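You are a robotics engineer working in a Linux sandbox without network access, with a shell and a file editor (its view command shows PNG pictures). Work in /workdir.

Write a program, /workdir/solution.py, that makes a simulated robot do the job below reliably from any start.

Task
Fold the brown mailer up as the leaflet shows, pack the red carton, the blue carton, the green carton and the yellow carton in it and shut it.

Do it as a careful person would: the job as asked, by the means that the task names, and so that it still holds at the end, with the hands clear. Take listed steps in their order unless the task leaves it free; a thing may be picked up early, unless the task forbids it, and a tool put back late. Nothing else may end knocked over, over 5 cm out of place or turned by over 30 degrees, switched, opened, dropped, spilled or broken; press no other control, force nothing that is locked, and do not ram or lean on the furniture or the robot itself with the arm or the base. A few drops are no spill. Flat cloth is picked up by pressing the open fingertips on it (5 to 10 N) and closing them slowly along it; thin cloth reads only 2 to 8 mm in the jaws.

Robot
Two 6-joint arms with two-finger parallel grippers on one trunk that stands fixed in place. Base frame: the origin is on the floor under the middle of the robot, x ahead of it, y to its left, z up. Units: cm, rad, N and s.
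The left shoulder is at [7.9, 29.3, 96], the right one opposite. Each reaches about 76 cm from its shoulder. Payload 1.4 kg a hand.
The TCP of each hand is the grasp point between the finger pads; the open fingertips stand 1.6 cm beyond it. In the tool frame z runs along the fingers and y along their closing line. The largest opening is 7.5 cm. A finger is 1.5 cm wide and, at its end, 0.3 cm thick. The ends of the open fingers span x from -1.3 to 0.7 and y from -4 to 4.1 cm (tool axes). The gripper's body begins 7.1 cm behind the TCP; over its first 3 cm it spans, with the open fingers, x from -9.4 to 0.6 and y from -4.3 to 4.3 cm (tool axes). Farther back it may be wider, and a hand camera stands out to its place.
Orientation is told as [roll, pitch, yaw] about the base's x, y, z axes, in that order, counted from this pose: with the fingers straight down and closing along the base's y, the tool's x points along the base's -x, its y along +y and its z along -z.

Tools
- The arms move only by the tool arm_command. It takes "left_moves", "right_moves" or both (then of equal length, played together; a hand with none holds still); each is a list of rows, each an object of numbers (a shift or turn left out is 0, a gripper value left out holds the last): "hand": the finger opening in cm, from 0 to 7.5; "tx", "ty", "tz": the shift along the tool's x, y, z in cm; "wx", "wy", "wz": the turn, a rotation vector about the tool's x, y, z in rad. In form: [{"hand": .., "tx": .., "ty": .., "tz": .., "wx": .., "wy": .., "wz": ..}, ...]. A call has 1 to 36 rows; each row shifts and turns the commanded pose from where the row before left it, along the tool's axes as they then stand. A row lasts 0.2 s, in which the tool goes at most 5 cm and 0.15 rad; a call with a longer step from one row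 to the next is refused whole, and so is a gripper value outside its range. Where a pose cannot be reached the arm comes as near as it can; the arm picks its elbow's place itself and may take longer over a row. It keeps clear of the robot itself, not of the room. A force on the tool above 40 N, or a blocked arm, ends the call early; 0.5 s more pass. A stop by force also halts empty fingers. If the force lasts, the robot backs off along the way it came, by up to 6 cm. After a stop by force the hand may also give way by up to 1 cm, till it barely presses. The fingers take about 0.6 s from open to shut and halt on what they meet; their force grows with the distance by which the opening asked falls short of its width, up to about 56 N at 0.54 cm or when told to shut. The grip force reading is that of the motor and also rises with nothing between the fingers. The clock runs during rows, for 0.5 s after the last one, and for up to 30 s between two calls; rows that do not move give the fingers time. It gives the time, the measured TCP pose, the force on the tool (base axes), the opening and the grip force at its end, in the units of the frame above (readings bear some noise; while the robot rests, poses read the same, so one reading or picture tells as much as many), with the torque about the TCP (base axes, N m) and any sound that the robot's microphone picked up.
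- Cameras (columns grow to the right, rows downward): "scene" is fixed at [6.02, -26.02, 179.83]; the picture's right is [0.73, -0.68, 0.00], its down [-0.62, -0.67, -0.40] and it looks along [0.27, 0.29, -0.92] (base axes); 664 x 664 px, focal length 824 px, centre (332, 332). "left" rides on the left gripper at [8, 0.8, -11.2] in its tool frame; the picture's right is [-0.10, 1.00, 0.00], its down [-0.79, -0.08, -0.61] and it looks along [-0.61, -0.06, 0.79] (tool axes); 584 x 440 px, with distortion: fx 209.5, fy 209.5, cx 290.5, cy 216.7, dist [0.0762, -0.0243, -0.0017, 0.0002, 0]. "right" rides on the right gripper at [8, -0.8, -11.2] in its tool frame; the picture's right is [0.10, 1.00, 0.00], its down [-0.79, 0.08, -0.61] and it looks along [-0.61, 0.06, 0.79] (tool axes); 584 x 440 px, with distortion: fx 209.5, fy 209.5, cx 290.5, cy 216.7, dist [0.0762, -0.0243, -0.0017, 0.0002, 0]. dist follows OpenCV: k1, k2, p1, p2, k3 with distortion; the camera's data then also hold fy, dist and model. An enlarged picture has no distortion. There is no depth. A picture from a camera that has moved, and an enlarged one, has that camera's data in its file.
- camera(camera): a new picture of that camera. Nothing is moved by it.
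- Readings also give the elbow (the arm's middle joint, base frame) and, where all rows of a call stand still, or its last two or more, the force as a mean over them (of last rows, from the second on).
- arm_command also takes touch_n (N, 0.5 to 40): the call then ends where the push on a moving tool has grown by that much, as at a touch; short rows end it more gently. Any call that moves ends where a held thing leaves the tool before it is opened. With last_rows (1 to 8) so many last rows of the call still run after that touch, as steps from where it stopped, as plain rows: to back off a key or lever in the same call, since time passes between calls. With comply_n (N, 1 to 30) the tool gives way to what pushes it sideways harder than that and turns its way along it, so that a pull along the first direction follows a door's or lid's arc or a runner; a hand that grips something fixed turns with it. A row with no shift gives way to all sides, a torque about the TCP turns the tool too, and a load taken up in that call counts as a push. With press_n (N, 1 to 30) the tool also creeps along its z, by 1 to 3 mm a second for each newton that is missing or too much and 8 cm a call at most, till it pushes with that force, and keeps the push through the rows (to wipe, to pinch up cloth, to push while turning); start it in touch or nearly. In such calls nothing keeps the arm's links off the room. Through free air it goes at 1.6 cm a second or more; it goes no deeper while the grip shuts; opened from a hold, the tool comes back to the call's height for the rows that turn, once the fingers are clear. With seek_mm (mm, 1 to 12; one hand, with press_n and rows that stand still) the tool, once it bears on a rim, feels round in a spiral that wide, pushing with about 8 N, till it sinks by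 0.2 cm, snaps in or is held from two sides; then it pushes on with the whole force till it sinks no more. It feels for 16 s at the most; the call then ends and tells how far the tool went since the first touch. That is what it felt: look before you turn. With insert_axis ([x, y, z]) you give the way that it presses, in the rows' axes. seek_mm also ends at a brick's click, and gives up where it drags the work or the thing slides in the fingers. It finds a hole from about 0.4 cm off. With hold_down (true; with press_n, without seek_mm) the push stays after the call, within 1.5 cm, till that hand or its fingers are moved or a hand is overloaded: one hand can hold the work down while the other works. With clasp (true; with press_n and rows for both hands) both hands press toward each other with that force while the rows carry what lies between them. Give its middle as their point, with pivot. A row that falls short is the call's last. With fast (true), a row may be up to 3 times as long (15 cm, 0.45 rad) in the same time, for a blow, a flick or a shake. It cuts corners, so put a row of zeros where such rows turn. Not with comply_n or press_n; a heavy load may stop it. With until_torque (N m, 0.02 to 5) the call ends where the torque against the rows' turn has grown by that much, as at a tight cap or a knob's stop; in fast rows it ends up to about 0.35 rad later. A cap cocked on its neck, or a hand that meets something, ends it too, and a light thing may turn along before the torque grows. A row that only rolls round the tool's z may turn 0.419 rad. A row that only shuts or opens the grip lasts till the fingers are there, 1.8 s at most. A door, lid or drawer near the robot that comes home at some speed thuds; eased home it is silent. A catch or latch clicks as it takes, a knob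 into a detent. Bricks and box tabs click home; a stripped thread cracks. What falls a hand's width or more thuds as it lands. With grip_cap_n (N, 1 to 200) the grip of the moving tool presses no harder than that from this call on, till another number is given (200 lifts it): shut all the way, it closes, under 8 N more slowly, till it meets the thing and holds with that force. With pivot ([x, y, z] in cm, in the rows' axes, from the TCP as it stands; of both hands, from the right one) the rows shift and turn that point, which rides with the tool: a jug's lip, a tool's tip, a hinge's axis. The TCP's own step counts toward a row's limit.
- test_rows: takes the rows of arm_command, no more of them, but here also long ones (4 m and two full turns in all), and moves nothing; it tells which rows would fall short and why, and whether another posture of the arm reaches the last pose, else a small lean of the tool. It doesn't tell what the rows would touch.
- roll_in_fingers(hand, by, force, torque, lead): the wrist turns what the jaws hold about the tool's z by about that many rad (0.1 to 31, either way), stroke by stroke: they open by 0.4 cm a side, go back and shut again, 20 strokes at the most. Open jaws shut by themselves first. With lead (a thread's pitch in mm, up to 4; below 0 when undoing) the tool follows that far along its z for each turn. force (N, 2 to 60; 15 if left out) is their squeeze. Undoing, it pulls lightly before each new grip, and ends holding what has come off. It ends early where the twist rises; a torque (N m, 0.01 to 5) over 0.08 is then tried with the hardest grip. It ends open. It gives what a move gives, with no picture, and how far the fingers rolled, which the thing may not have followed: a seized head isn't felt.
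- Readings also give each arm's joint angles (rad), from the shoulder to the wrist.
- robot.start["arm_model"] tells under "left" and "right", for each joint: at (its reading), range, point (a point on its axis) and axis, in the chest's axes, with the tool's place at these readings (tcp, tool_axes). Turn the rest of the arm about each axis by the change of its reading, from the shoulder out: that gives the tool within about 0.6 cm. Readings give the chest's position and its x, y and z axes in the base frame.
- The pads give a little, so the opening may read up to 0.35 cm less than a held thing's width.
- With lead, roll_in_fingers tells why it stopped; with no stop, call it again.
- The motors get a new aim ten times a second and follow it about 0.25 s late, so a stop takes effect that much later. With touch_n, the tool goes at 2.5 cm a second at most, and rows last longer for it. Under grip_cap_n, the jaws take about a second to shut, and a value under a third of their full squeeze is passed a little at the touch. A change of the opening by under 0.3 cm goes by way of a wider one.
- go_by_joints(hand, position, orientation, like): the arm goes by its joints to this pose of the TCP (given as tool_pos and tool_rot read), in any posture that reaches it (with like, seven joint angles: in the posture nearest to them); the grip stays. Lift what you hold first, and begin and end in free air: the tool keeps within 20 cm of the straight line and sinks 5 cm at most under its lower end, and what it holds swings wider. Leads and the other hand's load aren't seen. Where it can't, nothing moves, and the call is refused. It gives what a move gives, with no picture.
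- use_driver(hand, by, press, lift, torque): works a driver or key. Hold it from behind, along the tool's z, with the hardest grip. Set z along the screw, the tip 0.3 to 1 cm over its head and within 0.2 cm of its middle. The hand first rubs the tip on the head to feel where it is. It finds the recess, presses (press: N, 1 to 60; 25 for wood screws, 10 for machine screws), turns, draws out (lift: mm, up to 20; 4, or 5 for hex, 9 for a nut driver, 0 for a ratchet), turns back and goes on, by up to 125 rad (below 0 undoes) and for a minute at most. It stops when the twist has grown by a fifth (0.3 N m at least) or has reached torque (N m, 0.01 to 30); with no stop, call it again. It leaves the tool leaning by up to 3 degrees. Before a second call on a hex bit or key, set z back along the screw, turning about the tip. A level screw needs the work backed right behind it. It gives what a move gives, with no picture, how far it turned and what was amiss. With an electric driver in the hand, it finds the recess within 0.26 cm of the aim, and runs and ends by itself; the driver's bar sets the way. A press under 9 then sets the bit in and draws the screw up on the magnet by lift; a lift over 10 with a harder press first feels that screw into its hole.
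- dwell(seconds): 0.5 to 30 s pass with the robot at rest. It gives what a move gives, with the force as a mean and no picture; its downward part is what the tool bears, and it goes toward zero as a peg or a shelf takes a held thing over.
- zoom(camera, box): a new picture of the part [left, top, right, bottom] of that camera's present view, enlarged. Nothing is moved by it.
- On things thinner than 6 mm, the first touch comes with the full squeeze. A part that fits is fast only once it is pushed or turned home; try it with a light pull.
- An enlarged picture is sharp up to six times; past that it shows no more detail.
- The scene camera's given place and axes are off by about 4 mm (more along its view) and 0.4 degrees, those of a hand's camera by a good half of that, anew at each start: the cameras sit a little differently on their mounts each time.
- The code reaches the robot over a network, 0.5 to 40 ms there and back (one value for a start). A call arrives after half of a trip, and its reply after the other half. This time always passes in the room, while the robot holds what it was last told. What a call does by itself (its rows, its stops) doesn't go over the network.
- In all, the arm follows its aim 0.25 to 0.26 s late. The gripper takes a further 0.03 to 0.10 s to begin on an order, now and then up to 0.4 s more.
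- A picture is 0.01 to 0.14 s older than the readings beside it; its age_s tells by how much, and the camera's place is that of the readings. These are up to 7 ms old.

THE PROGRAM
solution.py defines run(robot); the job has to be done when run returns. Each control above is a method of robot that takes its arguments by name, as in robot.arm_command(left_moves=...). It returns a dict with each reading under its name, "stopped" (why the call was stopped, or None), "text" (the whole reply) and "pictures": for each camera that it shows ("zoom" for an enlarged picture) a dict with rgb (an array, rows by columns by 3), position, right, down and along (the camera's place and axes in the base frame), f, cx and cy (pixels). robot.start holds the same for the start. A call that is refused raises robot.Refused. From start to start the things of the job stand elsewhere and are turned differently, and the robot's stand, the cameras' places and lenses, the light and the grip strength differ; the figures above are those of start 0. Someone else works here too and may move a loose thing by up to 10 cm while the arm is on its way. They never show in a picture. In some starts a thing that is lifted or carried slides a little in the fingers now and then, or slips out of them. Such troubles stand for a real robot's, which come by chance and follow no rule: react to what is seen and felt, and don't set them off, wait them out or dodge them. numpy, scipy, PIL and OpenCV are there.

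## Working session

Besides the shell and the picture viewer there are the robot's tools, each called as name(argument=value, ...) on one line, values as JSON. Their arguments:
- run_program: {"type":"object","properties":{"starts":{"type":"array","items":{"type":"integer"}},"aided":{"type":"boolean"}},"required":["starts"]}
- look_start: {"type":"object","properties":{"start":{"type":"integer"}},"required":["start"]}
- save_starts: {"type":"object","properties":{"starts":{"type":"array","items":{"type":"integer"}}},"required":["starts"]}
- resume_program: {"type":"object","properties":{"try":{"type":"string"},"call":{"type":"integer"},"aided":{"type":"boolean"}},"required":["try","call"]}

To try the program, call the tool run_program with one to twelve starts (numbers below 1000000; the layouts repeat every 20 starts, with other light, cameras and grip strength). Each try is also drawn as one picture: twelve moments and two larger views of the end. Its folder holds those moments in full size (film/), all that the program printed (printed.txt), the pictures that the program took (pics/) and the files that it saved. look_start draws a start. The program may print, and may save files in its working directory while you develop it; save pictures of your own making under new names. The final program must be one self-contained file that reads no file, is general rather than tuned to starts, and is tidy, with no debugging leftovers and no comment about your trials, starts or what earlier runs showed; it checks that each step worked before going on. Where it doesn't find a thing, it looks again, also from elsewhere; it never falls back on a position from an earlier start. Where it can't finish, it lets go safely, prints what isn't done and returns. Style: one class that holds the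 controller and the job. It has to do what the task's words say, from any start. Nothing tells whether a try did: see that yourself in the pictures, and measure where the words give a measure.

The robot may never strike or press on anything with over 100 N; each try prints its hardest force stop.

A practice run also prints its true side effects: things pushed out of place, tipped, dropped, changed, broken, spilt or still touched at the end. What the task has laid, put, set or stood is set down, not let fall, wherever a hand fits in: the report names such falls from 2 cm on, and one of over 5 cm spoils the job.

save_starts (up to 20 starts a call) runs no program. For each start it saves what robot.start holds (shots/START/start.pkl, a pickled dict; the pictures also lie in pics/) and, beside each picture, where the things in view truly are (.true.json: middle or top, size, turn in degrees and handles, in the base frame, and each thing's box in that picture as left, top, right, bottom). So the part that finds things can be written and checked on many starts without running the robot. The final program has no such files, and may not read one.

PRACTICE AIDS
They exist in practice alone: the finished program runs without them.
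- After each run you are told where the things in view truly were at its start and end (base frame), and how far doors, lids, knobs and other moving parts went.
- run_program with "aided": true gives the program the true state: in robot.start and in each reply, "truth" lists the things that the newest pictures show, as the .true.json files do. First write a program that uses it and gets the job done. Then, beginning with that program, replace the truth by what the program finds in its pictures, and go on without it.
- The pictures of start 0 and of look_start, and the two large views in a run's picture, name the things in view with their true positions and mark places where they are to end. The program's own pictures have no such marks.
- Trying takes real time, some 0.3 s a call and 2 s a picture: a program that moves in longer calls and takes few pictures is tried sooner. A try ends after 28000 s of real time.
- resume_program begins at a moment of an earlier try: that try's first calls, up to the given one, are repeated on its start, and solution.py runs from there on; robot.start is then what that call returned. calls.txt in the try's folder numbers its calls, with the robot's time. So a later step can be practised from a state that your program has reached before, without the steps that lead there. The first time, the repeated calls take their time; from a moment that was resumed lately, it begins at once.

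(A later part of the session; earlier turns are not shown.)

View /tmp/m.png

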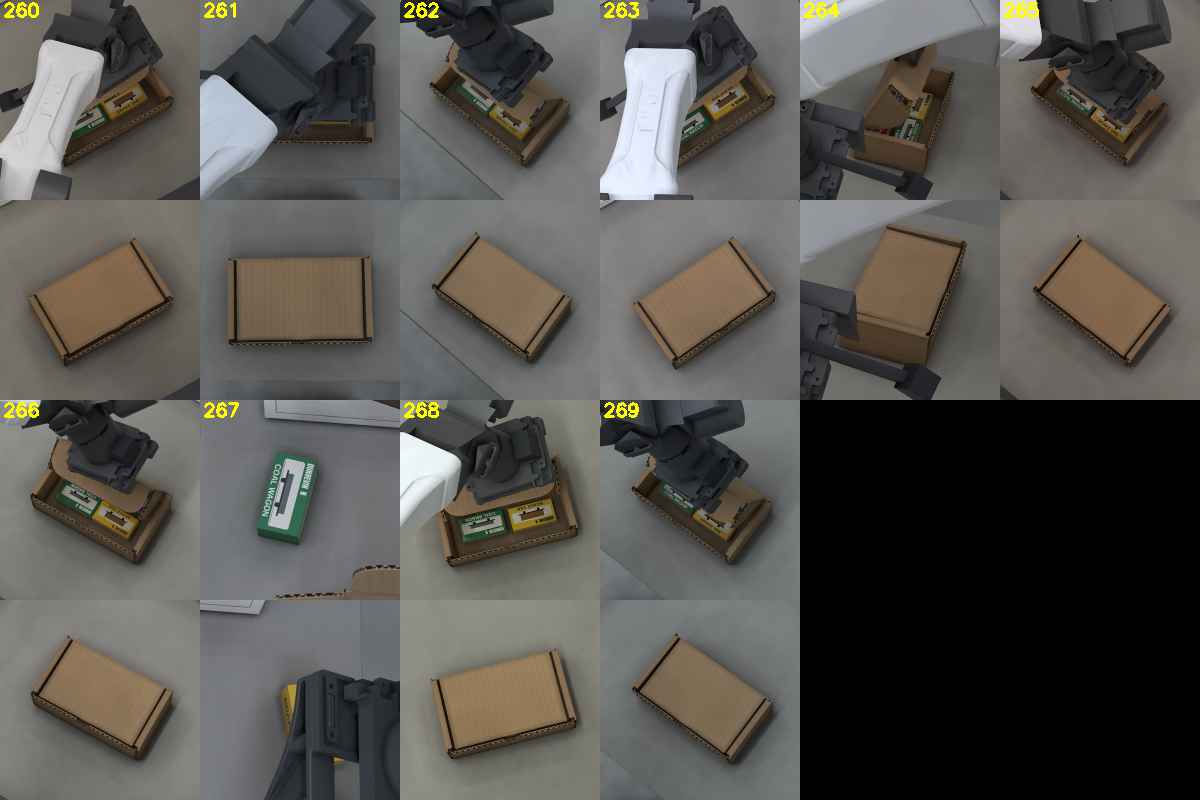

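run_program(starts=[267,270,271,272,273,274,275,276,277,278,279])

```text
start 267: the program ran to its end; ended at 956 s after 632 calls; force stops 0; side effects: none; picture: runs/094_start267/film.png
truly, at the start (base frame, cm): brown mailer middle [33.9, -9.4, 74.1], turned -103.0 degrees; red carton middle [32.7, 15.1, 75.0], turned 103.0 degrees; brown mailer inside top [34.3, -9.5, 74.3], turned -103.0 degrees; blue carton middle [39.7, -30.4, 75.0], turned 135.0 degrees; green carton middle [54.3, 12.8, 75.0], turned 170.0 degrees; yellow carton middle [51.2, -30.7, 75.0], turned 10.0 degrees; brown mailer right outer wall middle [31.3, -20.7, 74.1], turned to -0.0 degrees (shut 90.0, open 0.0); brown mailer right wall top middle [30.6, -23.7, 74.1], turned to -0.0 degrees (shut 90.0, open 0.0); brown mailer right inner wall middle [29.9, -26.6, 74.1], turned to -0.0 degrees (shut 90.0, open 0.0); brown mailer right back ear middle [39.0, -21.6, 74.1], turned to 0.0 degrees (shut 90.0, open 0.0); brown mailer right front ear middle [23.9, -18.1, 74.1], turned to -0.0 degrees (shut 90.0, open 0.0); brown mailer back wall middle [41.6, -11.2, 74.1], turned to -0.0 degrees (shut 90.0, open 0.0); brown mailer right lid wing middle [47.0, -22.4, 74.1], turned to 0.0 degrees (shut 90.0, open 0.0); brown mailer front wall middle [26.2, -7.6, 74.1], turned to 0.0 degrees (shut 90.0, open 0.0); brown mailer lid middle [49.1, -12.9, 74.1], turned to -0.0 degrees (shut 90.0, open 0.0); brown mailer left back ear middle [43.9, -0.7, 74.1], turned to 0.0 degrees (shut 90.0, open 0.0)
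truly, at the end (base frame, cm): brown mailer middle [38.2, 0.1, 74.1], turned -88.0 degrees; red carton middle [40.8, 3.6, 75.3], turned 94.0 degrees; brown mailer inside top [38.6, 0.1, 74.3], turned -88.0 degrees; blue carton middle [41.6, -2.8, 75.3], turned -88.0 degrees; green carton middle [36.7, 3.8, 75.3], turned 94.0 degrees; yellow carton middle [37.1, -3.4, 75.3], turned 93.0 degrees; brown mailer left wall top middle [37.9, 8.6, 79.7], turned to 80.3 degrees (shut 90.0, open 0.0); brown mailer right wall top middle [38.5, -8.4, 79.7], turned to 80.8 degrees (shut 90.0, open 0.0); brown mailer left outer wall middle [37.9, 8.9, 76.9], turned to 89.6 degrees (shut 90.0, open 0.0); brown mailer right outer wall middle [38.5, -8.8, 76.9], turned to 89.6 degrees (shut 90.0, open 0.0); brown mailer left inner wall middle [37.9, 8.2, 77.1], turned to 98.8 degrees (shut 90.0, open 0.0); brown mailer left back ear middle [40.7, 8.7, 76.7], turned to 89.5 degrees (shut 90.0, open 0.0); brown mailer right front ear middle [35.3, -8.5, 77.0], turned to 89.4 degrees (shut 90.0, open 0.0); brown mailer left front ear middle [34.7, 8.5, 77.0], turned to 89.4 degrees (shut 90.0, open 0.0); brown mailer right inner wall middle [38.5, -8.0, 77.1], turned to 98.4 degrees (shut 90.0, open 0.0); brown mailer left lid wing middle [38.0, 7.6, 77.4], turned to 94.8 degrees (shut 90.0, open 0.0)
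truly, parts that move: brown mailer right outer wall turns from 90 (shut) to 0 (open) degrees: -0 at the start, -0 to 90.5 on the way, 89.6 at the end; brown mailer right wall top turns from 90 (shut) to 0 (open) degrees: -0 at the start, -0.9 to 98.2 on the way, 80.8 at the end; brown mailer right inner wall turns from 90 (shut) to 0 (open) degrees: -0 at the start, -0 to 106.3 on the way, 98.4 at the end; brown mailer right back ear turns from 90 (shut) to 0 (open) degrees: 0 at the start, -59.4 to 140.9 on the way, 89.5 at the end; brown mailer right front ear turns from 90 (shut) to 0 (open) degrees: -0 at the start, -28.8 to 143.8 on the way, 89.4 at the end; brown mailer back wall turns from 90 (shut) to 0 (open) degrees: -0 at the start, -0 to 157.1 on the way, 91.4 at the end; brown mailer right lid wing turns from 90 (shut) to 0 (open) degrees: 0 at the start, 0 to 161.8 on the way, 92.4 at the end; brown mailer front wall turns from 90 (shut) to 0 (open) degrees: 0 at the start, 0 to 148.8 on the way, 83.7 at the end
The mailer is folded, packed and shut.

start 270: the program ran to its end; ended at 940 s after 622 calls; force stops 0; side effects: none; picture: runs/094_start270/film.png
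truly, at the start (base frame, cm): brown mailer middle [41.6, 9.3, 74.1], turned -115.0 degrees; red carton middle [54.9, 30.6, 75.0], turned 147.0 degrees; brown mailer inside top [41.9, 9.1, 74.3], turned -115.0 degrees; blue carton middle [47.2, -12.3, 75.0], turned 166.0 degrees; green carton middle [58.8, 19.8, 75.0], turned -65.0 degrees; yellow carton middle [61.2, -12.1, 75.0], turned -148.0 degrees; brown mailer left front ear middle [39.0, 22.3, 74.1], turned to -0.0 degrees (shut 90.0, open 0.0); brown mailer left inner wall middle [48.9, 25.4, 74.1], turned to -0.0 degrees (shut 90.0, open 0.0); brown mailer left wall top middle [47.7, 22.6, 74.1], turned to -0.0 degrees (shut 90.0, open 0.0); brown mailer left outer wall middle [46.4, 19.8, 74.1], turned to -0.0 degrees (shut 90.0, open 0.0); brown mailer front wall middle [34.4, 12.5, 74.1], turned to 0.0 degrees (shut 90.0, open 0.0)
truly, at the end (base frame, cm): brown mailer middle [37.6, 2.8, 74.1], turned -87.0 degrees; red carton middle [40.7, 6.2, 75.3], turned 93.0 degrees; brown mailer inside top [38.0, 2.8, 74.3], turned -87.0 degrees; blue carton middle [36.4, 6.6, 75.3], turned -86.0 degrees; green carton middle [41.1, -0.2, 75.3], turned -87.0 degrees; yellow carton middle [36.7, -0.6, 75.3], turned -87.0 degrees; brown mailer right wall top middle [38.1, -5.7, 79.7], turned to 80.9 degrees (shut 90.0, open 0.0); brown mailer left wall top middle [37.0, 11.3, 79.7], turned to 81.7 degrees (shut 90.0, open 0.0); brown mailer left outer wall middle [37.0, 11.6, 76.9], turned to 89.5 degrees (shut 90.0, open 0.0); brown mailer right outer wall middle [38.1, -6.1, 76.9], turned to 89.6 degrees (shut 90.0, open 0.0); brown mailer right front ear middle [34.9, -5.9, 76.9], turned to 89.4 degrees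 (shut 90.0, open 0.0); brown mailer left back ear middle [39.9, 11.5, 76.7], turned to 89.5 degrees (shut 90.0, open 0.0); brown mailer left inner wall middle [37.1, 10.9, 77.1], turned to 97.4 degrees (shut 90.0, open 0.0); brown mailer right inner wall middle [38.0, -5.3, 77.1], turned to 98.3 degrees (shut 90.0, open 0.0); brown mailer left lid wing middle [37.2, 10.4, 77.4], turned to 91.8 degrees (shut 90.0, open 0.0); brown mailer left front ear middle [33.9, 11.1, 76.9], turned to 89.4 degrees (shut 90.0, open 0.0)
truly, parts that move: brown mailer left front ear turns from 90 (shut) to 0 (open) degrees: -0 at the start, -69.5 to 143.2 on the way, 89.4 at the end; brown mailer left inner wall turns from 90 (shut) to 0 (open) degrees: -0 at the start, -0 to 106.2 on the way, 97.4 at the end; brown mailer left wall top turns from 90 (shut) to 0 (open) degrees: -0 at the start, -0 to 98.5 on the way, 81.7 at the end; brown mailer left outer wall turns from 90 (shut) to 0 (open) degrees: -0 at the start, -0 to 90.5 on the way, 89.5 at the end; brown mailer front wall turns from 90 (shut) to 0 (open) degrees: 0 at the start, 0 to 159.9 on the way, 85.4 at the end; brown mailer left back ear turns from 90 (shut) to 0 (open) degrees: 0 at the start, -24.4 to 142 on the way, 89.5 at the end; brown mailer back wall turns from 90 (shut) to 0 (open) degrees: -0 at the start, -0.1 to 154.1 on the way, 91.4 at the end; brown mailer left lid wing turns from 90 (shut) to 0 (open) degrees: 0 at the start, 0 to 161.2 on the way, 91.8 at the end
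The mailer is folded, packed and shut.

start 271: the program ran to its end; ended at 913 s after 615 calls; force stops 0; side effects: none; picture: runs/094_start271/film.png
truly, at the start (base frame, cm): brown mailer middle [43.8, 0.8, 74.1], turned -76.0 degrees; red carton middle [52.0, 22.7, 75.0], turned -72.0 degrees; brown mailer inside top [44.1, 0.9, 74.3], turned -76.0 degrees; blue carton middle [36.7, -21.5, 75.0], turned -22.0 degrees; green carton middle [61.3, 21.0, 75.0], turned -130.0 degrees; yellow carton middle [59.0, -12.7, 75.0], turned -166.0 degrees; brown mailer right front ear middle [38.8, -11.5, 74.1], turned to -0.0 degrees (shut 90.0, open 0.0); brown mailer right wall top middle [47.3, -13.5, 74.1], turned to -0.0 degrees (shut 90.0, open 0.0); brown mailer right outer wall middle [46.5, -10.5, 74.1], turned to -0.0 degrees (shut 90.0, open 0.0); brown mailer right inner wall middle [48.0, -16.4, 74.1], turned to -0.0 degrees (shut 90.0, open 0.0); brown mailer front wall middle [36.1, -1.1, 74.1], turned to 0.0 degrees (shut 90.0, open 0.0); brown mailer right back ear middle [53.9, -7.7, 74.1], turned to 0.0 degrees (shut 90.0, open 0.0); brown mailer back wall middle [51.4, 2.7, 74.1], turned to -0.0 degrees (shut 90.0, open 0.0); brown mailer left front ear middle [33.6, 9.3, 74.1], turned to -0.0 degrees (shut 90.0, open 0.0); brown mailer right lid wing middle [61.3, -4.8, 74.1], turned to 0.0 degrees (shut 90.0, open 0.0); brown mailer left outer wall middle [41.0, 12.1, 74.1], turned to -0.0 degrees (shut 90.0, open 0.0)
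truly, at the end (base frame, cm): brown mailer middle [40.5, 3.1, 74.1], turned -87.0 degrees; red carton middle [43.5, 6.8, 75.3], turned -87.0 degrees; brown mailer inside top [40.9, 3.2, 74.3], turned -87.0 degrees; blue carton middle [43.9, 0.3, 75.3], turned 94.0 degrees; green carton middle [39.2, 6.8, 75.3], turned 94.0 degrees; yellow carton middle [39.5, 0.3, 75.3], turned -86.0 degrees; brown mailer left wall top middle [40.0, 11.6, 79.7], turned to 81.4 degrees (shut 90.0, open 0.0); brown mailer right wall top middle [40.9, -5.4, 79.7], turned to 81.1 degrees (shut 90.0, open 0.0); brown mailer left outer wall middle [40.0, 12.0, 76.9], turned to 89.5 degrees (shut 90.0, open 0.0); brown mailer right outer wall middle [41.0, -5.7, 76.9], turned to 89.5 degrees (shut 90.0, open 0.0); brown mailer right front ear middle [37.9, -5.5, 76.9], turned to 89.4 degrees (shut 90.0, open 0.0); brown mailer left back ear middle [42.9, 11.8, 76.7], turned to 89.5 degrees (shut 90.0, open 0.0); brown mailer left inner wall middle [40.0, 11.3, 77.1], turned to 97.8 degrees (shut 90.0, open 0.0); brown mailer right inner wall middle [40.9, -5.0, 77.1], turned to 98.1 degrees (shut 90.0, open 0.0); brown mailer left front ear middle [36.9, 11.5, 76.9], turned to 89.4 degrees (shut 90.0, open 0.0); brown mailer right lid wing middle [41.0, -4.5, 77.4], turned to 91.9 degrees (shut 90.0, open 0.0)
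truly, parts that move: brown mailer right front ear turns from 90 (shut) to 0 (open) degrees: -0 at the start, -68.2 to 145.3 on the way, 89.4 at the end; brown mailer right wall top turns from 90 (shut) to 0 (open) degrees: -0 at the start, -1 to 99.2 on the way, 81.1 at the end; brown mailer right outer wall turns from 90 (shut) to 0 (open) degrees: -0 at the start, -0 to 90.5 on the way, 89.5 at the end; brown mailer right inner wall turns from 90 (shut) to 0 (open) degrees: -0 at the start, -0 to 110.5 on the way, 98.1 at the end; brown mailer front wall turns from 90 (shut) to 0 (open) degrees: 0 at the start, 0 to 159.6 on the way, 86 at the end; brown mailer right back ear turns from 90 (shut) to 0 (open) degrees: 0 at the start, -45.1 to 141.4 on the way, 89.5 at the end; brown mailer back wall turns from 90 (shut) to 0 (open) degrees: -0 at the start, -0 to 152.4 on the way, 91.3 at the end; brown mailer left front ear turns from 90 (shut) to 0 (open) degrees: -0 at the start, -68.2 to 146.7 on the way, 89.4 at the end
The mailer is folded, packed and shut.

start 272: the program ran to its end; ended at 1033 s after 689 calls; force stops 0; side effects: none; picture: runs/094_start272/film.png
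truly, at the start (base frame, cm): brown mailer middle [27.7, 10.7, 74.1], turned -103.0 degrees; red carton middle [42.8, 28.2, 75.0], turned 33.0 degrees; brown mailer inside top [28.1, 10.6, 74.3], turned -103.0 degrees; blue carton middle [36.8, -13.5, 75.0], turned -172.0 degrees; green carton middle [55.4, 18.9, 75.0], turned 92.0 degrees; yellow carton middle [51.9, -12.0, 75.0], turned 164.0 degrees; brown mailer left wall top middle [31.1, 25.0, 74.1], turned to -0.0 degrees (shut 90.0, open 0.0); brown mailer left inner wall middle [31.8, 27.9, 74.1], turned to -0.0 degrees (shut 90.0, open 0.0); brown mailer left outer wall middle [30.4, 22.0, 74.1], turned to -0.0 degrees (shut 90.0, open 0.0); brown mailer left front ear middle [22.6, 22.9, 74.1], turned to -0.0 degrees (shut 90.0, open 0.0); brown mailer left back ear middle [37.7, 19.3, 74.1], turned to 0.0 degrees (shut 90.0, open 0.0); brown mailer front wall middle [20.1, 12.5, 74.1], turned to 0.0 degrees (shut 90.0, open 0.0); brown mailer left lid wing middle [45.2, 16.5, 74.1], turned to 0.0 degrees (shut 90.0, open 0.0); brown mailer back wall middle [35.4, 8.8, 74.1], turned to -0.0 degrees (shut 90.0, open 0.0); brown mailer lid middle [42.9, 7.1, 74.1], turned to -0.0 degrees (shut 90.0, open 0.0); brown mailer right outer wall middle [25.1, -0.6, 74.1], turned to -0.0 degrees (shut 90.0, open 0.0)
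truly, at the end (base frame, cm): brown mailer middle [37.6, 2.0, 74.1], turned -88.0 degrees; red carton middle [40.6, 5.1, 75.3], turned -90.0 degrees; brown mailer inside top [38.0, 2.0, 74.3], turned -88.0 degrees; blue carton middle [40.8, -1.3, 75.3], turned -85.0 degrees; green carton middle [35.9, 5.4, 75.3], turned 91.0 degrees; yellow carton middle [36.0, -1.1, 75.3], turned -88.0 degrees; brown mailer right wall top middle [37.8, -6.6, 79.7], turned to 80.9 degrees (shut 90.0, open 0.0); brown mailer left wall top middle [37.3, 10.5, 79.7], turned to 80.5 degrees (shut 90.0, open 0.0); brown mailer right outer wall middle [37.8, -6.9, 76.9], turned to 89.6 degrees (shut 90.0, open 0.0); brown mailer left outer wall middle [37.3, 10.8, 76.9], turned to 89.6 degrees (shut 90.0, open 0.0); brown mailer right front ear middle [34.6, -6.6, 77.0], turned to 89.4 degrees (shut 90.0, open 0.0); brown mailer right inner wall middle [37.8, -6.2, 77.1], turned to 98.3 degrees (shut 90.0, open 0.0); brown mailer left inner wall middle [37.3, 10.1, 77.1], turned to 98.7 degrees (shut 90.0, open 0.0); brown mailer left back ear middle [40.2, 10.5, 76.7], turned to 89.5 degrees (shut 90.0, open 0.0); brown mailer right lid wing middle [37.8, -5.6, 77.4], turned to 92.8 degrees (shut 90.0, open 0.0); brown mailer left front ear middle [34.1, 10.4, 77.0], turned to 89.4 degrees (shut 90.0, open 0.0)
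truly, parts that move: brown mailer left wall top turns from 90 (shut) to 0 (open) degrees: -0 at the start, -0.6 to 98.9 on the way, 80.5 at the end; brown mailer left inner wall turns from 90 (shut) to 0 (open) degrees: -0 at the start, -0 to 111.4 on the way, 98.7 at the end; brown mailer left outer wall turns from 90 (shut) to 0 (open) degrees: -0 at the start, -0 to 90.5 on the way, 89.6 at the end; brown mailer left front ear turns from 90 (shut) to 0 (open) degrees: -0 at the start, -29.4 to 145.6 on the way, 89.4 at the end; brown mailer left back ear turns from 90 (shut) to 0 (open) degrees: 0 at the start, -17.5 to 142.5 on the way, 89.5 at the end; brown mailer front wall turns from 90 (shut) to 0 (open) degrees: 0 at the start, 0 to 149.1 on the way, 84.7 at the end; brown mailer left lid wing turns from 90 (shut) to 0 (open) degrees: 0 at the start, 0 to 161.7 on the way, 92.6 at the end; brown mailer back wall turns from 90 (shut) to 0 (open) degrees: -0 at the start, -0 to 150.4 on the way, 91.4 at the end
The mailer is folded, packed and shut.

start 273: the program ran to its end; ended at 1002 s after 673 calls; force stops 0; side effects: none; picture: runs/094_start273/film.png
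truly, at the start (base frame, cm): brown mailer middle [29.3, 9.2, 74.1], turned -120.0 degrees; red carton middle [45.3, 19.9, 75.0], turned -70.0 degrees; brown mailer inside top [29.7, 9.0, 74.3], turned -120.0 degrees; blue carton middle [40.2, -19.1, 75.0], turned 75.0 degrees; green carton middle [51.7, 22.2, 75.0], turned -101.0 degrees; yellow carton middle [48.0, -14.7, 75.0], turned 172.0 degrees; brown mailer left front ear middle [27.9, 22.4, 74.1], turned to -0.0 degrees (shut 90.0, open 0.0); brown mailer left inner wall middle [38.1, 24.6, 74.1], turned to -0.0 degrees (shut 90.0, open 0.0); brown mailer left wall top middle [36.6, 22.0, 74.1], turned to -0.0 degrees (shut 90.0, open 0.0); brown mailer left outer wall middle [35.1, 19.3, 74.1], turned to -0.0 degrees (shut 90.0, open 0.0); brown mailer front wall middle [22.5, 13.1, 74.1], turned to 0.0 degrees (shut 90.0, open 0.0)
truly, at the end (base frame, cm): brown mailer middle [33.8, 8.0, 74.1], turned -88.0 degrees; red carton middle [36.9, 11.4, 75.3], turned -88.0 degrees; brown mailer inside top [34.2, 8.0, 74.3], turned -88.0 degrees; blue carton middle [37.0, 4.8, 75.3], turned 95.0 degrees; yellow carton middle [32.7, 4.6, 75.3], turned -87.0 degrees; brown mailer right wall top middle [34.1, -0.5, 79.7], turned to 80.7 degrees (shut 90.0, open 0.0); brown mailer left wall top middle [33.5, 16.5, 79.7], turned to 81.8 degrees (shut 90.0, open 0.0); brown mailer right outer wall middle [34.1, -0.8, 76.9], turned to 89.6 degrees (shut 90.0, open 0.0); brown mailer left outer wall middle [33.5, 16.9, 76.9], turned to 89.5 degrees (shut 90.0, open 0.0); brown mailer right front ear middle [31.0, -0.6, 76.9], turned to 89.4 degrees (shut 90.0, open 0.0); brown mailer right inner wall middle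 [34.1, -0.1, 77.1], turned to 98.5 degrees (shut 90.0, open 0.0); brown mailer left inner wall middle [33.5, 16.1, 77.1], turned to 97.3 degrees (shut 90.0, open 0.0); brown mailer left back ear middle [36.3, 16.6, 76.7], turned to 89.5 degrees (shut 90.0, open 0.0); brown mailer right lid wing middle [34.1, 0.4, 77.4], turned to 93.4 degrees (shut 90.0, open 0.0); brown mailer right back ear middle [36.9, -0.4, 76.7], turned to 89.5 degrees (shut 90.0, open 0.0); brown mailer left front ear middle [30.4, 16.4, 76.9], turned to 89.4 degrees (shut 90.0, open 0.0)
truly, parts that move: brown mailer left front ear turns from 90 (shut) to 0 (open) degrees: -0 at the start, -28.8 to 149.5 on the way, 89.4 at the end; brown mailer left inner wall turns from 90 (shut) to 0 (open) degrees: -0 at the start, -0 to 110.1 on the way, 97.3 at the end; brown mailer left wall top turns from 90 (shut) to 0 (open) degrees: -0 at the start, -1 to 98.6 on the way, 81.8 at the end; brown mailer left outer wall turns from 90 (shut) to 0 (open) degrees: -0 at the start, -0.4 to 90.5 on the way, 89.5 at the end; brown mailer front wall turns from 90 (shut) to 0 (open) degrees: 0 at the start, 0 to 148.8 on the way, 85.7 at the end; brown mailer left back ear turns from 90 (shut) to 0 (open) degrees: 0 at the start, -41.8 to 143.1 on the way, 89.5 at the end; brown mailer right inner wall turns from 90 (shut) to 0 (open) degrees: -0 at the start, -0 to 110.7 on the way, 98.5 at the end; brown mailer back wall turns from 90 (shut) to 0 (open) degrees: -0 at the start, -0 to 151.3 on the way, 91.4 at the end
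The mailer is folded, packed and shut.

start 274: the program ran to its end; ended at 1035 s after 672 calls; force stops 0; side effects: none; picture: runs/094_start274/film.png
truly, at the start (base frame, cm): brown mailer middle [33.5, 0.3, 74.1], turned -83.0 degrees; red carton middle [50.5, 20.3, 75.0], turned -134.0 degrees; brown mailer inside top [33.9, 0.3, 74.3], turned -83.0 degrees; blue carton middle [49.8, -21.6, 75.0], turned 89.0 degrees; green carton middle [58.0, 20.4, 75.0], turned 83.0 degrees; yellow carton middle [55.6, -16.1, 75.0], turned -110.0 degrees; brown mailer right inner wall middle [35.6, -17.3, 74.1], turned to -0.0 degrees (shut 90.0, open 0.0); brown mailer left inner wall middle [31.3, 17.8, 74.1], turned to -0.0 degrees (shut 90.0, open 0.0); brown mailer right wall top middle [35.3, -14.3, 74.1], turned to -0.0 degrees (shut 90.0, open 0.0); brown mailer left wall top middle [31.7, 14.8, 74.1], turned to -0.0 degrees (shut 90.0, open 0.0)
truly, at the end (base frame, cm): brown mailer middle [37.6, 0.4, 74.1], turned -89.0 degrees; red carton middle [40.8, 3.5, 75.3], turned 92.0 degrees; brown mailer inside top [38.0, 0.4, 74.3], turned -89.0 degrees; blue carton middle [40.2, -3.2, 75.3], turned 91.0 degrees; yellow carton middle [35.9, -3.5, 75.3], turned -86.0 degrees; brown mailer right wall top middle [37.8, -8.1, 79.7], turned to 80.6 degrees (shut 90.0, open 0.0); brown mailer left wall top middle [37.4, 8.9, 79.7], turned to 81.5 degrees (shut 90.0, open 0.0); brown mailer right outer wall middle [37.8, -8.5, 76.9], turned to 89.6 degrees (shut 90.0, open 0.0); brown mailer right front ear middle [34.7, -8.2, 76.9], turned to 89.4 degrees (shut 90.0, open 0.0); brown mailer left outer wall middle [37.4, 9.2, 76.9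], turned to 89.5 degrees (shut 90.0, open 0.0); brown mailer right inner wall middle [37.8, -7.8, 77.1], turned to 98.6 degrees (shut 90.0, open 0.0); brown mailer right back ear middle [40.7, -8.1, 76.7], turned to 89.5 degrees (shut 90.0, open 0.0); brown mailer right lid wing middle [37.9, -7.2, 77.4], turned to 94.5 degrees (shut 90.0, open 0.0); brown mailer left inner wall middle [37.4, 8.5, 77.1], turned to 97.6 degrees (shut 90.0, open 0.0); brown mailer left back ear middle [40.3, 9.0, 76.7], turned to 89.5 degrees (shut 90.0, open 0.0); brown mailer left front ear middle [34.3, 8.8, 76.9], turned to 89.4 degrees (shut 90.0, open 0.0)
truly, parts that move: brown mailer right inner wall turns from 90 (shut) to 0 (open) degrees: -0 at the start, -0 to 112.6 on the way, 98.6 at the end; brown mailer left inner wall turns from 90 (shut) to 0 (open) degrees: -0 at the start, -0 to 111.1 on the way, 97.6 at the end; brown mailer right wall top turns from 90 (shut) to 0 (open) degrees: -0 at the start, -0.9 to 99.4 on the way, 80.6 at the end; brown mailer left wall top turns from 90 (shut) to 0 (open) degrees: -0 at the start, -0 to 98.6 on the way, 81.5 at the end; brown mailer left outer wall turns from 90 (shut) to 0 (open) degrees: -0 at the start, -0 to 90.5 on the way, 89.5 at the end; brown mailer left front ear turns from 90 (shut) to 0 (open) degrees: -0 at the start, -28 to 145.6 on the way, 89.4 at the end; brown mailer left back ear turns from 90 (shut) to 0 (open) degrees: 0 at the start, -8.6 to 142.5 on the way, 89.5 at the end; brown mailer right front ear turns from 90 (shut) to 0 (open) degrees: -0 at the start, -28 to 146.1 on the way, 89.4 at the end
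moving the yellow carton: stopped in row 1 (right hand): the held thing left the tool; the commanded pose is now the measured one
shut the lid: the lid does not stay shut
shut the lid: the lid does not stay shut
The mailer is folded, packed and shut.

start 275: the program ran to its end; ended at 995 s after 674 calls; force stops 0; side effects: none; picture: runs/094_start275/film.png
truly, at the start (base frame, cm): brown mailer middle [32.4, 8.0, 74.1], turned -105.0 degrees; red carton middle [56.8, 20.3, 75.0], turned 4.0 degrees; brown mailer inside top [32.8, 7.9, 74.3], turned -105.0 degrees; blue carton middle [61.2, -17.2, 75.0], turned -6.0 degrees; green carton middle [50.7, 29.9, 75.0], turned -166.0 degrees; yellow carton middle [58.9, -8.9, 75.0], turned 172.0 degrees; brown mailer left wall top middle [36.1, 22.2, 74.1], turned to -0.0 degrees (shut 90.0, open 0.0); brown mailer left front ear middle [27.6, 20.3, 74.1], turned to -0.0 degrees (shut 90.0, open 0.0); brown mailer left outer wall middle [35.3, 19.2, 74.1], turned to -0.0 degrees (shut 90.0, open 0.0); brown mailer left inner wall middle [36.8, 25.1, 74.1], turned to -0.0 degrees (shut 90.0, open 0.0); brown mailer left back ear middle [42.6, 16.4, 74.1], turned to 0.0 degrees (shut 90.0, open 0.0); brown mailer front wall middle [24.8, 10.0, 74.1], turned to 0.0 degrees (shut 90.0, open 0.0); brown mailer back wall middle [40.1, 6.0, 74.1], turned to -0.0 degrees (shut 90.0, open 0.0); brown mailer left lid wing middle [50.0, 13.4, 74.1], turned to 0.0 degrees (shut 90.0, open 0.0); brown mailer lid middle [47.5, 4.1, 74.1], turned to -0.0 degrees (shut 90.0, open 0.0); brown mailer right front ear middle [22.2, -0.4, 74.1], turned to -0.0 degrees (shut 90.0, open 0.0)
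truly, at the end (base frame, cm): brown mailer middle [37.9, 0.7, 74.1], turned -88.0 degrees; brown mailer inside top [38.3, 0.7, 74.3], turned -88.0 degrees; blue carton middle [41.3, -2.6, 75.3], turned 92.0 degrees; green carton middle [36.4, 4.0, 75.3], turned 93.0 degrees; yellow carton middle [37.0, -2.5, 75.3], turned -90.0 degrees; brown mailer right wall top middle [38.2, -7.8, 79.7], turned to 81.4 degrees (shut 90.0, open 0.0); brown mailer left wall top middle [37.5, 9.2, 79.7], turned to 81.8 degrees (shut 90.0, open 0.0); brown mailer right outer wall middle [38.2, -8.2, 76.9], turned to 89.5 degrees (shut 90.0, open 0.0); brown mailer left outer wall middle [37.5, 9.5, 76.9], turned to 89.5 degrees (shut 90.0, open 0.0); brown mailer right front ear middle [35.1, -7.9, 76.9], turned to 89.4 degrees (shut 90.0, open 0.0); brown mailer right inner wall middle [38.2, -7.4, 77.1], turned to 97.8 degrees (shut 90.0, open 0.0); brown mailer right back ear middle [41.0, -7.7, 76.7], turned to 89.5 degrees (shut 90.0, open 0.0); brown mailer left inner wall middle [37.6, 8.8, 77.1], turned to 97.4 degrees (shut 90.0, open 0.0); brown mailer left back ear middle [40.4, 9.3, 76.7], turned to 89.5 degrees (shut 90.0, open 0.0); brown mailer right lid wing middle [38.2, -6.8, 77.4], turned to 95.1 degrees (shut 90.0, open 0.0); brown mailer left front ear middle [34.5, 9.1, 76.9], turned to 89.4 degrees (shut 90.0, open 0.0)
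truly, parts that move: brown mailer left wall top turns from 90 (shut) to 0 (open) degrees: -0 at the start, -0 to 98.5 on the way, 81.8 at the end; brown mailer left front ear turns from 90 (shut) to 0 (open) degrees: -0 at the start, -33.5 to 143.2 on the way, 89.4 at the end; brown mailer left outer wall turns from 90 (shut) to 0 (open) degrees: -0 at the start, -0 to 90.5 on the way, 89.5 at the end; brown mailer left inner wall turns from 90 (shut) to 0 (open) degrees: -0 at the start, -0 to 110.6 on the way, 97.4 at the end; brown mailer left back ear turns from 90 (shut) to 0 (open) degrees: 0 at the start, -23.9 to 143.4 on the way, 89.5 at the end; brown mailer front wall turns from 90 (shut) to 0 (open) degrees: 0 at the start, 0 to 149.9 on the way, 86.2 at the end; brown mailer back wall turns from 90 (shut) to 0 (open) degrees: -0 at the start, -0.1 to 153.5 on the way, 91.4 at the end; brown mailer left lid wing turns from 90 (shut) to 0 (open) degrees: 0 at the start, 0 to 166.1 on the way, 95.5 at the end
moving the yellow carton: the fingers missed the yellow carton
The mailer is folded, packed and shut.

start 276: the program ran to its end; ended at 1006 s after 663 calls; force stops 0; side effects: none; picture: runs/094_start276/film.png
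truly, at the start (base frame, cm): brown mailer middle [33.6, -13.1, 74.1], turned -75.0 degrees; red carton middle [60.9, -0.1, 75.0], turned -74.0 degrees; brown mailer inside top [34.0, -13.0, 74.3], turned -75.0 degrees; blue carton middle [50.7, -31.8, 75.0], turned 146.0 degrees; green carton middle [50.4, 14.0, 75.0], turned 139.0 degrees; yellow carton middle [56.0, -25.2, 75.0], turned 179.0 degrees; brown mailer right wall top middle [37.4, -27.3, 74.1], turned to -0.0 degrees (shut 90.0, open 0.0); brown mailer right outer wall middle [36.6, -24.3, 74.1], turned to -0.0 degrees (shut 90.0, open 0.0); brown mailer right inner wall middle [38.2, -30.2, 74.1], turned to -0.0 degrees (shut 90.0, open 0.0); brown mailer right front ear middle [28.9, -25.4, 74.1], turned to -0.0 degrees (shut 90.0, open 0.0); brown mailer right back ear middle [43.9, -21.4, 74.1], turned to 0.0 degrees (shut 90.0, open 0.0); brown mailer front wall middle [26.0, -15.1, 74.1], turned to 0.0 degrees (shut 90.0, open 0.0); brown mailer back wall middle [41.3, -11.0, 74.1], turned to -0.0 degrees (shut 90.0, open 0.0); brown mailer right lid wing middle [51.3, -18.4, 74.1], turned to 0.0 degrees (shut 90.0, open 0.0); brown mailer lid middle [48.7, -9.0, 74.1], turned to -0.0 degrees (shut 90.0, open 0.0); brown mailer left outer wall middle [30.6, -1.9, 74.1], turned to -0.0 degrees (shut 90.0, open 0.0)
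truly, at the end (base frame, cm): brown mailer middle [37.1, -1.0, 74.1], turned -90.0 degrees; red carton middle [40.4, 1.8, 75.3], turned -90.0 degrees; brown mailer inside top [37.5, -1.0, 74.3], turned -90.0 degrees; blue carton middle [40.3, -4.9, 75.3], turned -91.0 degrees; green carton middle [36.1, 2.5, 75.3], turned 89.0 degrees; yellow carton middle [35.8, -4.4, 75.3], turned -91.0 degrees; brown mailer left wall top middle [37.1, 7.6, 79.7], turned to 81.5 degrees (shut 90.0, open 0.0); brown mailer right wall top middle [37.0, -9.5, 79.7], turned to 82.2 degrees (shut 90.0, open 0.0); brown mailer left outer wall middle [37.1, 7.9, 76.9], turned to 89.5 degrees (shut 90.0, open 0.0); brown mailer right outer wall middle [37.0, -9.8, 76.9], turned to 89.5 degrees (shut 90.0, open 0.0); brown mailer left inner wall middle [37.1, 7.2, 77.1], turned to 97.7 degrees (shut 90.0, open 0.0); brown mailer left front ear middle [34.0, 7.6, 76.9], turned to 89.4 degrees (shut 90.0, open 0.0); brown mailer left back ear middle [40.0, 7.5, 76.7], turned to 89.5 degrees (shut 90.0, open 0.0); brown mailer left lid wing middle [37.2, 6.6, 77.4], turned to 92.9 degrees (shut 90.0, open 0.0); brown mailer right inner wall middle [37.1, -9.1, 77.1], turned to 97.0 degrees (shut 90.0, open 0.0); brown mailer right front ear middle [34.0, -9.5, 76.9], turned to 89.4 degrees (shut 90.0, open 0.0)
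truly, parts that move: brown mailer right wall top turns from 90 (shut) to 0 (open) degrees: -0 at the start, -0 to 98.4 on the way, 82.2 at the end; brown mailer right outer wall turns from 90 (shut) to 0 (open) degrees: -0 at the start, -0 to 90.5 on the way, 89.5 at the end; brown mailer right inner wall turns from 90 (shut) to 0 (open) degrees: -0 at the start, -0 to 110.7 on the way, 97 at the end; brown mailer right front ear turns from 90 (shut) to 0 (open) degrees: -0 at the start, -33.8 to 142.7 on the way, 89.4 at the end; brown mailer right back ear turns from 90 (shut) to 0 (open) degrees: 0 at the start, -22.8 to 145.4 on the way, 89.5 at the end; brown mailer front wall turns from 90 (shut) to 0 (open) degrees: 0 at the start, 0 to 150.1 on the way, 86.2 at the end; brown mailer back wall turns from 90 (shut) to 0 (open) degrees: -0 at the start, -0 to 154 on the way, 91.4 at the end; brown mailer right lid wing turns from 90 (shut) to 0 (open) degrees: 0 at the start, 0 to 165.9 on the way, 94.9 at the end
The mailer is folded, packed and shut.

start 277: the program ran to its end; ended at 1006 s after 680 calls; force stops 0; side effects: none; picture: runs/094_start277/film.png
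truly, at the start (base frame, cm): brown mailer middle [29.7, -1.6, 74.1], turned -83.0 degrees; red carton middle [42.4, 15.7, 75.0], turned -168.0 degrees; brown mailer inside top [30.1, -1.5, 74.3], turned -83.0 degrees; blue carton middle [40.7, -24.1, 75.0], turned 19.0 degrees; green carton middle [53.9, 13.6, 75.0], turned -17.0 degrees; yellow carton middle [47.2, -31.0, 75.0], turned 0.0 degrees; brown mailer right outer wall middle [31.2, -13.1, 74.1], turned to -0.0 degrees (shut 90.0, open 0.0); brown mailer right wall top middle [31.6, -16.1, 74.1], turned to -0.0 degrees (shut 90.0, open 0.0); brown mailer right inner wall middle [32.0, -19.1, 74.1], turned to -0.0 degrees (shut 90.0, open 0.0); brown mailer right front ear middle [23.4, -13.2, 74.1], turned to -0.0 degrees (shut 90.0, open 0.0); brown mailer right back ear middle [38.8, -11.2, 74.1], turned to 0.0 degrees (shut 90.0, open 0.0); brown mailer front wall middle [21.9, -2.6, 74.1], turned to 0.0 degrees (shut 90.0, open 0.0); brown mailer back wall middle [37.6, -0.6, 74.1], turned to -0.0 degrees (shut 90.0, open 0.0); brown mailer right lid wing middle [46.6, -9.2, 74.1], turned to 0.0 degrees (shut 90.0, open 0.0); brown mailer lid middle [45.2, 0.4, 74.1], turned to -0.0 degrees (shut 90.0, open 0.0); brown mailer left front ear middle [20.6, 8.0, 74.1], turned to -0.0 degrees (shut 90.0, open 0.0)
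truly, at the end (base frame, cm): brown mailer middle [37.7, 1.6, 74.1], turned -87.0 degrees; red carton middle [41.1, -1.0, 75.3], turned -87.0 degrees; brown mailer inside top [38.1, 1.7, 74.3], turned -87.0 degrees; blue carton middle [36.6, -1.4, 75.3], turned 94.0 degrees; yellow carton middle [36.1, 5.6, 75.3], turned 92.0 degrees; brown mailer right wall top middle [38.1, -6.9, 79.7], turned to 81.1 degrees (shut 90.0, open 0.0); brown mailer left wall top middle [37.2, 10.2, 79.7], turned to 81.5 degrees (shut 90.0, open 0.0); brown mailer right outer wall middle [38.1, -7.2, 76.9], turned to 89.5 degrees (shut 90.0, open 0.0); brown mailer right front ear middle [34.9, -7.0, 77.0], turned to 89.4 degrees (shut 90.0, open 0.0); brown mailer left outer wall middle [37.2, 10.5, 76.9], turned to 89.5 degrees (shut 90.0, open 0.0); brown mailer right inner wall middle [38.1, -6.5, 77.1], turned to 98.1 degrees (shut 90.0, open 0.0); brown mailer right lid wing middle [38.1, -6.0, 77.4], turned to 91.7 degrees (shut 90.0, open 0.0); brown mailer right back ear middle [41.0, -6.7, 76.7], turned to 89.5 degrees (shut 90.0, open 0.0); brown mailer left back ear middle [40.1, 10.3, 76.7], turned to 89.5 degrees (shut 90.0, open 0.0); brown mailer left inner wall middle [37.2, 9.8, 77.1], turned to 97.6 degrees (shut 90.0, open 0.0); brown mailer left front ear middle [34.0, 10.0, 77.0], turned to 89.4 degrees (shut 90.0, open 0.0)
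truly, parts that move: brown mailer right outer wall turns from 90 (shut) to 0 (open) degrees: -0 at the start, -0 to 90.5 on the way, 89.5 at the end; brown mailer right wall top turns from 90 (shut) to 0 (open) degrees: -0 at the start, -1 to 99.2 on the way, 81.1 at the end; brown mailer right inner wall turns from 90 (shut) to 0 (open) degrees: -0 at the start, -0 to 111.4 on the way, 98.1 at the end; brown mailer right front ear turns from 90 (shut) to 0 (open) degrees: -0 at the start, -28.5 to 150 on the way, 89.4 at the end; brown mailer right back ear turns from 90 (shut) to 0 (open) degrees: 0 at the start, -41.9 to 143.7 on the way, 89.5 at the end; brown mailer front wall turns from 90 (shut) to 0 (open) degrees: 0 at the start, 0 to 148.7 on the way, 84.4 at the end; brown mailer back wall turns from 90 (shut) to 0 (open) degrees: -0 at the start, -0 to 151.7 on the way, 91.4 at the end; brown mailer right lid wing turns from 90 (shut) to 0 (open) degrees: 0 at the start, 0 to 161.9 on the way, 91.7 at the end
The mailer is folded, packed and shut.

start 278: the program ran to its end; ended at 973 s after 653 calls; force stops 0; side effects: none; picture: runs/094_start278/film.png
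truly, at the start (base frame, cm): brown mailer middle [33.4, -9.3, 74.1], turned -99.0 degrees; red carton middle [45.1, 9.4, 75.0], turned -80.0 degrees; brown mailer inside top [33.8, -9.4, 74.3], turned -99.0 degrees; blue carton middle [41.1, -29.3, 75.0], turned 29.0 degrees; green carton middle [53.5, 6.1, 75.0], turned 137.0 degrees; yellow carton middle [51.9, -29.0, 75.0], turned -134.0 degrees; brown mailer left inner wall middle [36.2, 8.1, 74.1], turned to -0.0 degrees (shut 90.0, open 0.0); brown mailer left wall top middle [35.8, 5.2, 74.1], turned to -0.0 degrees (shut 90.0, open 0.0); brown mailer left outer wall middle [35.3, 2.1, 74.1], turned to -0.0 degrees (shut 90.0, open 0.0); brown mailer left front ear middle [27.5, 2.5, 74.1], turned to -0.0 degrees (shut 90.0, open 0.0); brown mailer left back ear middle [42.8, 0.1, 74.1], turned to 0.0 degrees (shut 90.0, open 0.0); brown mailer right front ear middle [24.1, -18.7, 74.1], turned to -0.0 degrees (shut 90.0, open 0.0); brown mailer right outer wall middle [31.6, -20.8, 74.1], turned to -0.0 degrees (shut 90.0, open 0.0); brown mailer front wall middle [25.7, -8.1, 74.1], turned to 0.0 degrees (shut 90.0, open 0.0); brown mailer right wall top middle [31.1, -23.8, 74.1], turned to -0.0 degrees (shut 90.0, open 0.0); brown mailer right inner wall middle [30.7, -26.8, 74.1], turned to -0.0 degrees (shut 90.0, open 0.0)
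truly, at the end (base frame, cm): brown mailer middle [37.6, -8.0, 74.1], turned -90.0 degrees; red carton middle [40.7, -4.9, 75.3], turned -90.0 degrees; brown mailer inside top [38.0, -8.0, 74.3], turned -90.0 degrees; blue carton middle [40.7, -11.4, 75.3], turned 93.0 degrees; yellow carton middle [36.5, -11.9, 75.3], turned -91.0 degrees; brown mailer left wall top middle [37.6, 0.5, 79.7], turned to 80.7 degrees (shut 90.0, open 0.0); brown mailer right wall top middle [37.6, -16.5, 79.7], turned to 80.1 degrees (shut 90.0, open 0.0); brown mailer left outer wall middle [37.6, 0.9, 76.9], turned to 89.6 degrees (shut 90.0, open 0.0); brown mailer right outer wall middle [37.6, -16.8, 76.9], turned to 89.6 degrees (shut 90.0, open 0.0); brown mailer left inner wall middle [37.6, 0.2, 77.1], turned to 98.5 degrees (shut 90.0, open 0.0); brown mailer left front ear middle [34.5, 0.5, 76.9], turned to 89.4 degrees (shut 90.0, open 0.0); brown mailer left back ear middle [40.5, 0.5, 76.7], turned to 89.5 degrees (shut 90.0, open 0.0); brown mailer left lid wing middle [37.7, -0.4, 77.4], turned to 93.3 degrees (shut 90.0, open 0.0); brown mailer right inner wall middle [37.6, -16.1, 77.1], turned to 99.0 degrees (shut 90.0, open 0.0); brown mailer right front ear middle [34.4, -16.5, 76.9], turned to 89.4 degrees (shut 90.0, open 0.0); brown mailer right back ear middle [40.4, -16.5, 76.7], turned to 89.5 degrees (shut 90.0, open 0.0)
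truly, parts that move: brown mailer left inner wall turns from 90 (shut) to 0 (open) degrees: -0 at the start, -0 to 111.3 on the way, 98.5 at the end; brown mailer left wall top turns from 90 (shut) to 0 (open) degrees: -0 at the start, -0.9 to 98.2 on the way, 80.7 at the end; brown mailer left outer wall turns from 90 (shut) to 0 (open) degrees: -0 at the start, -0.1 to 90.5 on the way, 89.6 at the end; brown mailer left front ear turns from 90 (shut) to 0 (open) degrees: -0 at the start, -33.4 to 144.4 on the way, 89.4 at the end; brown mailer left back ear turns from 90 (shut) to 0 (open) degrees: 0 at the start, -43.2 to 143.3 on the way, 89.5 at the end; brown mailer right front ear turns from 90 (shut) to 0 (open) degrees: -0 at the start, -33.4 to 144.5 on the way, 89.4 at the end; brown mailer right outer wall turns from 90 (shut) to 0 (open) degrees: -0 at the start, -0 to 90.5 on the way, 89.6 at the end; brown mailer front wall turns from 90 (shut) to 0 (open) degrees: 0 at the start, 0 to 149.8 on the way, 85.3 at the end
The mailer is folded, packed and shut.

start 279: the program ran to its end; ended at 957 s after 639 calls; force stops 0; side effects: none; picture: runs/094_start279/film.png
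truly, at the start (base frame, cm): brown mailer middle [29.7, -9.1, 74.1], turned -85.0 degrees; red carton middle [41.4, 10.7, 75.0], turned 49.0 degrees; brown mailer inside top [30.1, -9.0, 74.3], turned -85.0 degrees; blue carton middle [55.4, -19.9, 75.0], turned 113.0 degrees; green carton middle [52.7, 12.2, 75.0], turned -22.0 degrees; yellow carton middle [45.1, -26.6, 75.0], turned -92.0 degrees; brown mailer right back ear middle [38.5, -19.0, 74.1], turned to 0.0 degrees (shut 90.0, open 0.0); brown mailer right outer wall middle [30.8, -20.6, 74.1], turned to -0.0 degrees (shut 90.0, open 0.0); brown mailer right wall top middle [31.1, -23.7, 74.1], turned to -0.0 degrees (shut 90.0, open 0.0); brown mailer right inner wall middle [31.4, -26.7, 74.1], turned to -0.0 degrees (shut 90.0, open 0.0); brown mailer back wall middle [37.6, -8.3, 74.1], turned to -0.0 degrees (shut 90.0, open 0.0); brown mailer right lid wing middle [46.3, -17.2, 74.1], turned to 0.0 degrees (shut 90.0, open 0.0); brown mailer right front ear middle [23.0, -20.5, 74.1], turned to -0.0 degrees (shut 90.0, open 0.0); brown mailer lid middle [45.3, -7.6, 74.1], turned to -0.0 degrees (shut 90.0, open 0.0); brown mailer front wall middle [21.9, -9.8, 74.1], turned to 0.0 degrees (shut 90.0, open 0.0); brown mailer left back ear middle [36.5, 2.3, 74.1], turned to 0.0 degrees (shut 90.0, open 0.0)
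truly, at the end (base frame, cm): brown mailer middle [37.3, -2.8, 74.1], turned -92.0 degrees; red carton middle [40.5, 0.1, 75.3], turned -92.0 degrees; brown mailer inside top [37.7, -2.8, 74.3], turned -92.0 degrees; blue carton middle [40.3, -6.4, 75.3], turned 89.0 degrees; green carton middle [36.0, 0.5, 75.3], turned -93.0 degrees; yellow carton middle [35.7, -6.2, 75.3], turned -92.0 degrees; brown mailer left wall top middle [37.5, 5.7, 79.7], turned to 81.6 degrees (shut 90.0, open 0.0); brown mailer right wall top middle [37.0, -11.3, 79.7], turned to 80.6 degrees (shut 90.0, open 0.0); brown mailer left outer wall middle [37.6, 6.0, 76.9], turned to 89.5 degrees (shut 90.0, open 0.0); brown mailer right outer wall middle [37.0, -11.7, 76.9], turned to 89.6 degrees (shut 90.0, open 0.0); brown mailer left front ear middle [34.4, 5.8, 76.9], turned to 89.4 degrees (shut 90.0, open 0.0); brown mailer left inner wall middle [37.5, 5.3, 77.1], turned to 97.6 degrees (shut 90.0, open 0.0); brown mailer right inner wall middle [37.0, -10.9, 77.1], turned to 98.5 degrees (shut 90.0, open 0.0); brown mailer right back ear middle [39.9, -11.4, 76.7], turned to 89.5 degrees (shut 90.0, open 0.0); brown mailer left back ear middle [40.4, 5.6, 76.7], turned to 89.5 degrees (shut 90.0, open 0.0); brown mailer left lid wing middle [37.6, 4.7, 77.4], turned to 94.5 degrees (shut 90.0, open 0.0)
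truly, parts that move: brown mailer right back ear turns from 90 (shut) to 0 (open) degrees: 0 at the start, -8.8 to 136.8 on the way, 89.5 at the end; brown mailer right outer wall turns from 90 (shut) to 0 (open) degrees: -0 at the start, -0 to 90.5 on the way, 89.6 at the end; brown mailer right wall top turns from 90 (shut) to 0 (open) degrees: -0 at the start, -0 to 98.9 on the way, 80.6 at the end; brown mailer right inner wall turns from 90 (shut) to 0 (open) degrees: -0 at the start, -0 to 111.7 on the way, 98.5 at the end; brown mailer back wall turns from 90 (shut) to 0 (open) degrees: -0 at the start, -0 to 151.4 on the way, 91.4 at the end; brown mailer right lid wing turns from 90 (shut) to 0 (open) degrees: 0 at the start, -0.1 to 161 on the way, 92.2 at the end; brown mailer right front ear turns from 90 (shut) to 0 (open) degrees: -0 at the start, -31.2 to 147.1 on the way, 89.4 at the end; brown mailer lid turns from 90 (shut) to 0 (open) degrees: -0 at the start, -2.2 to 91.3 on the way, 91.3 at the end
The mailer is folded, packed and shut.
```

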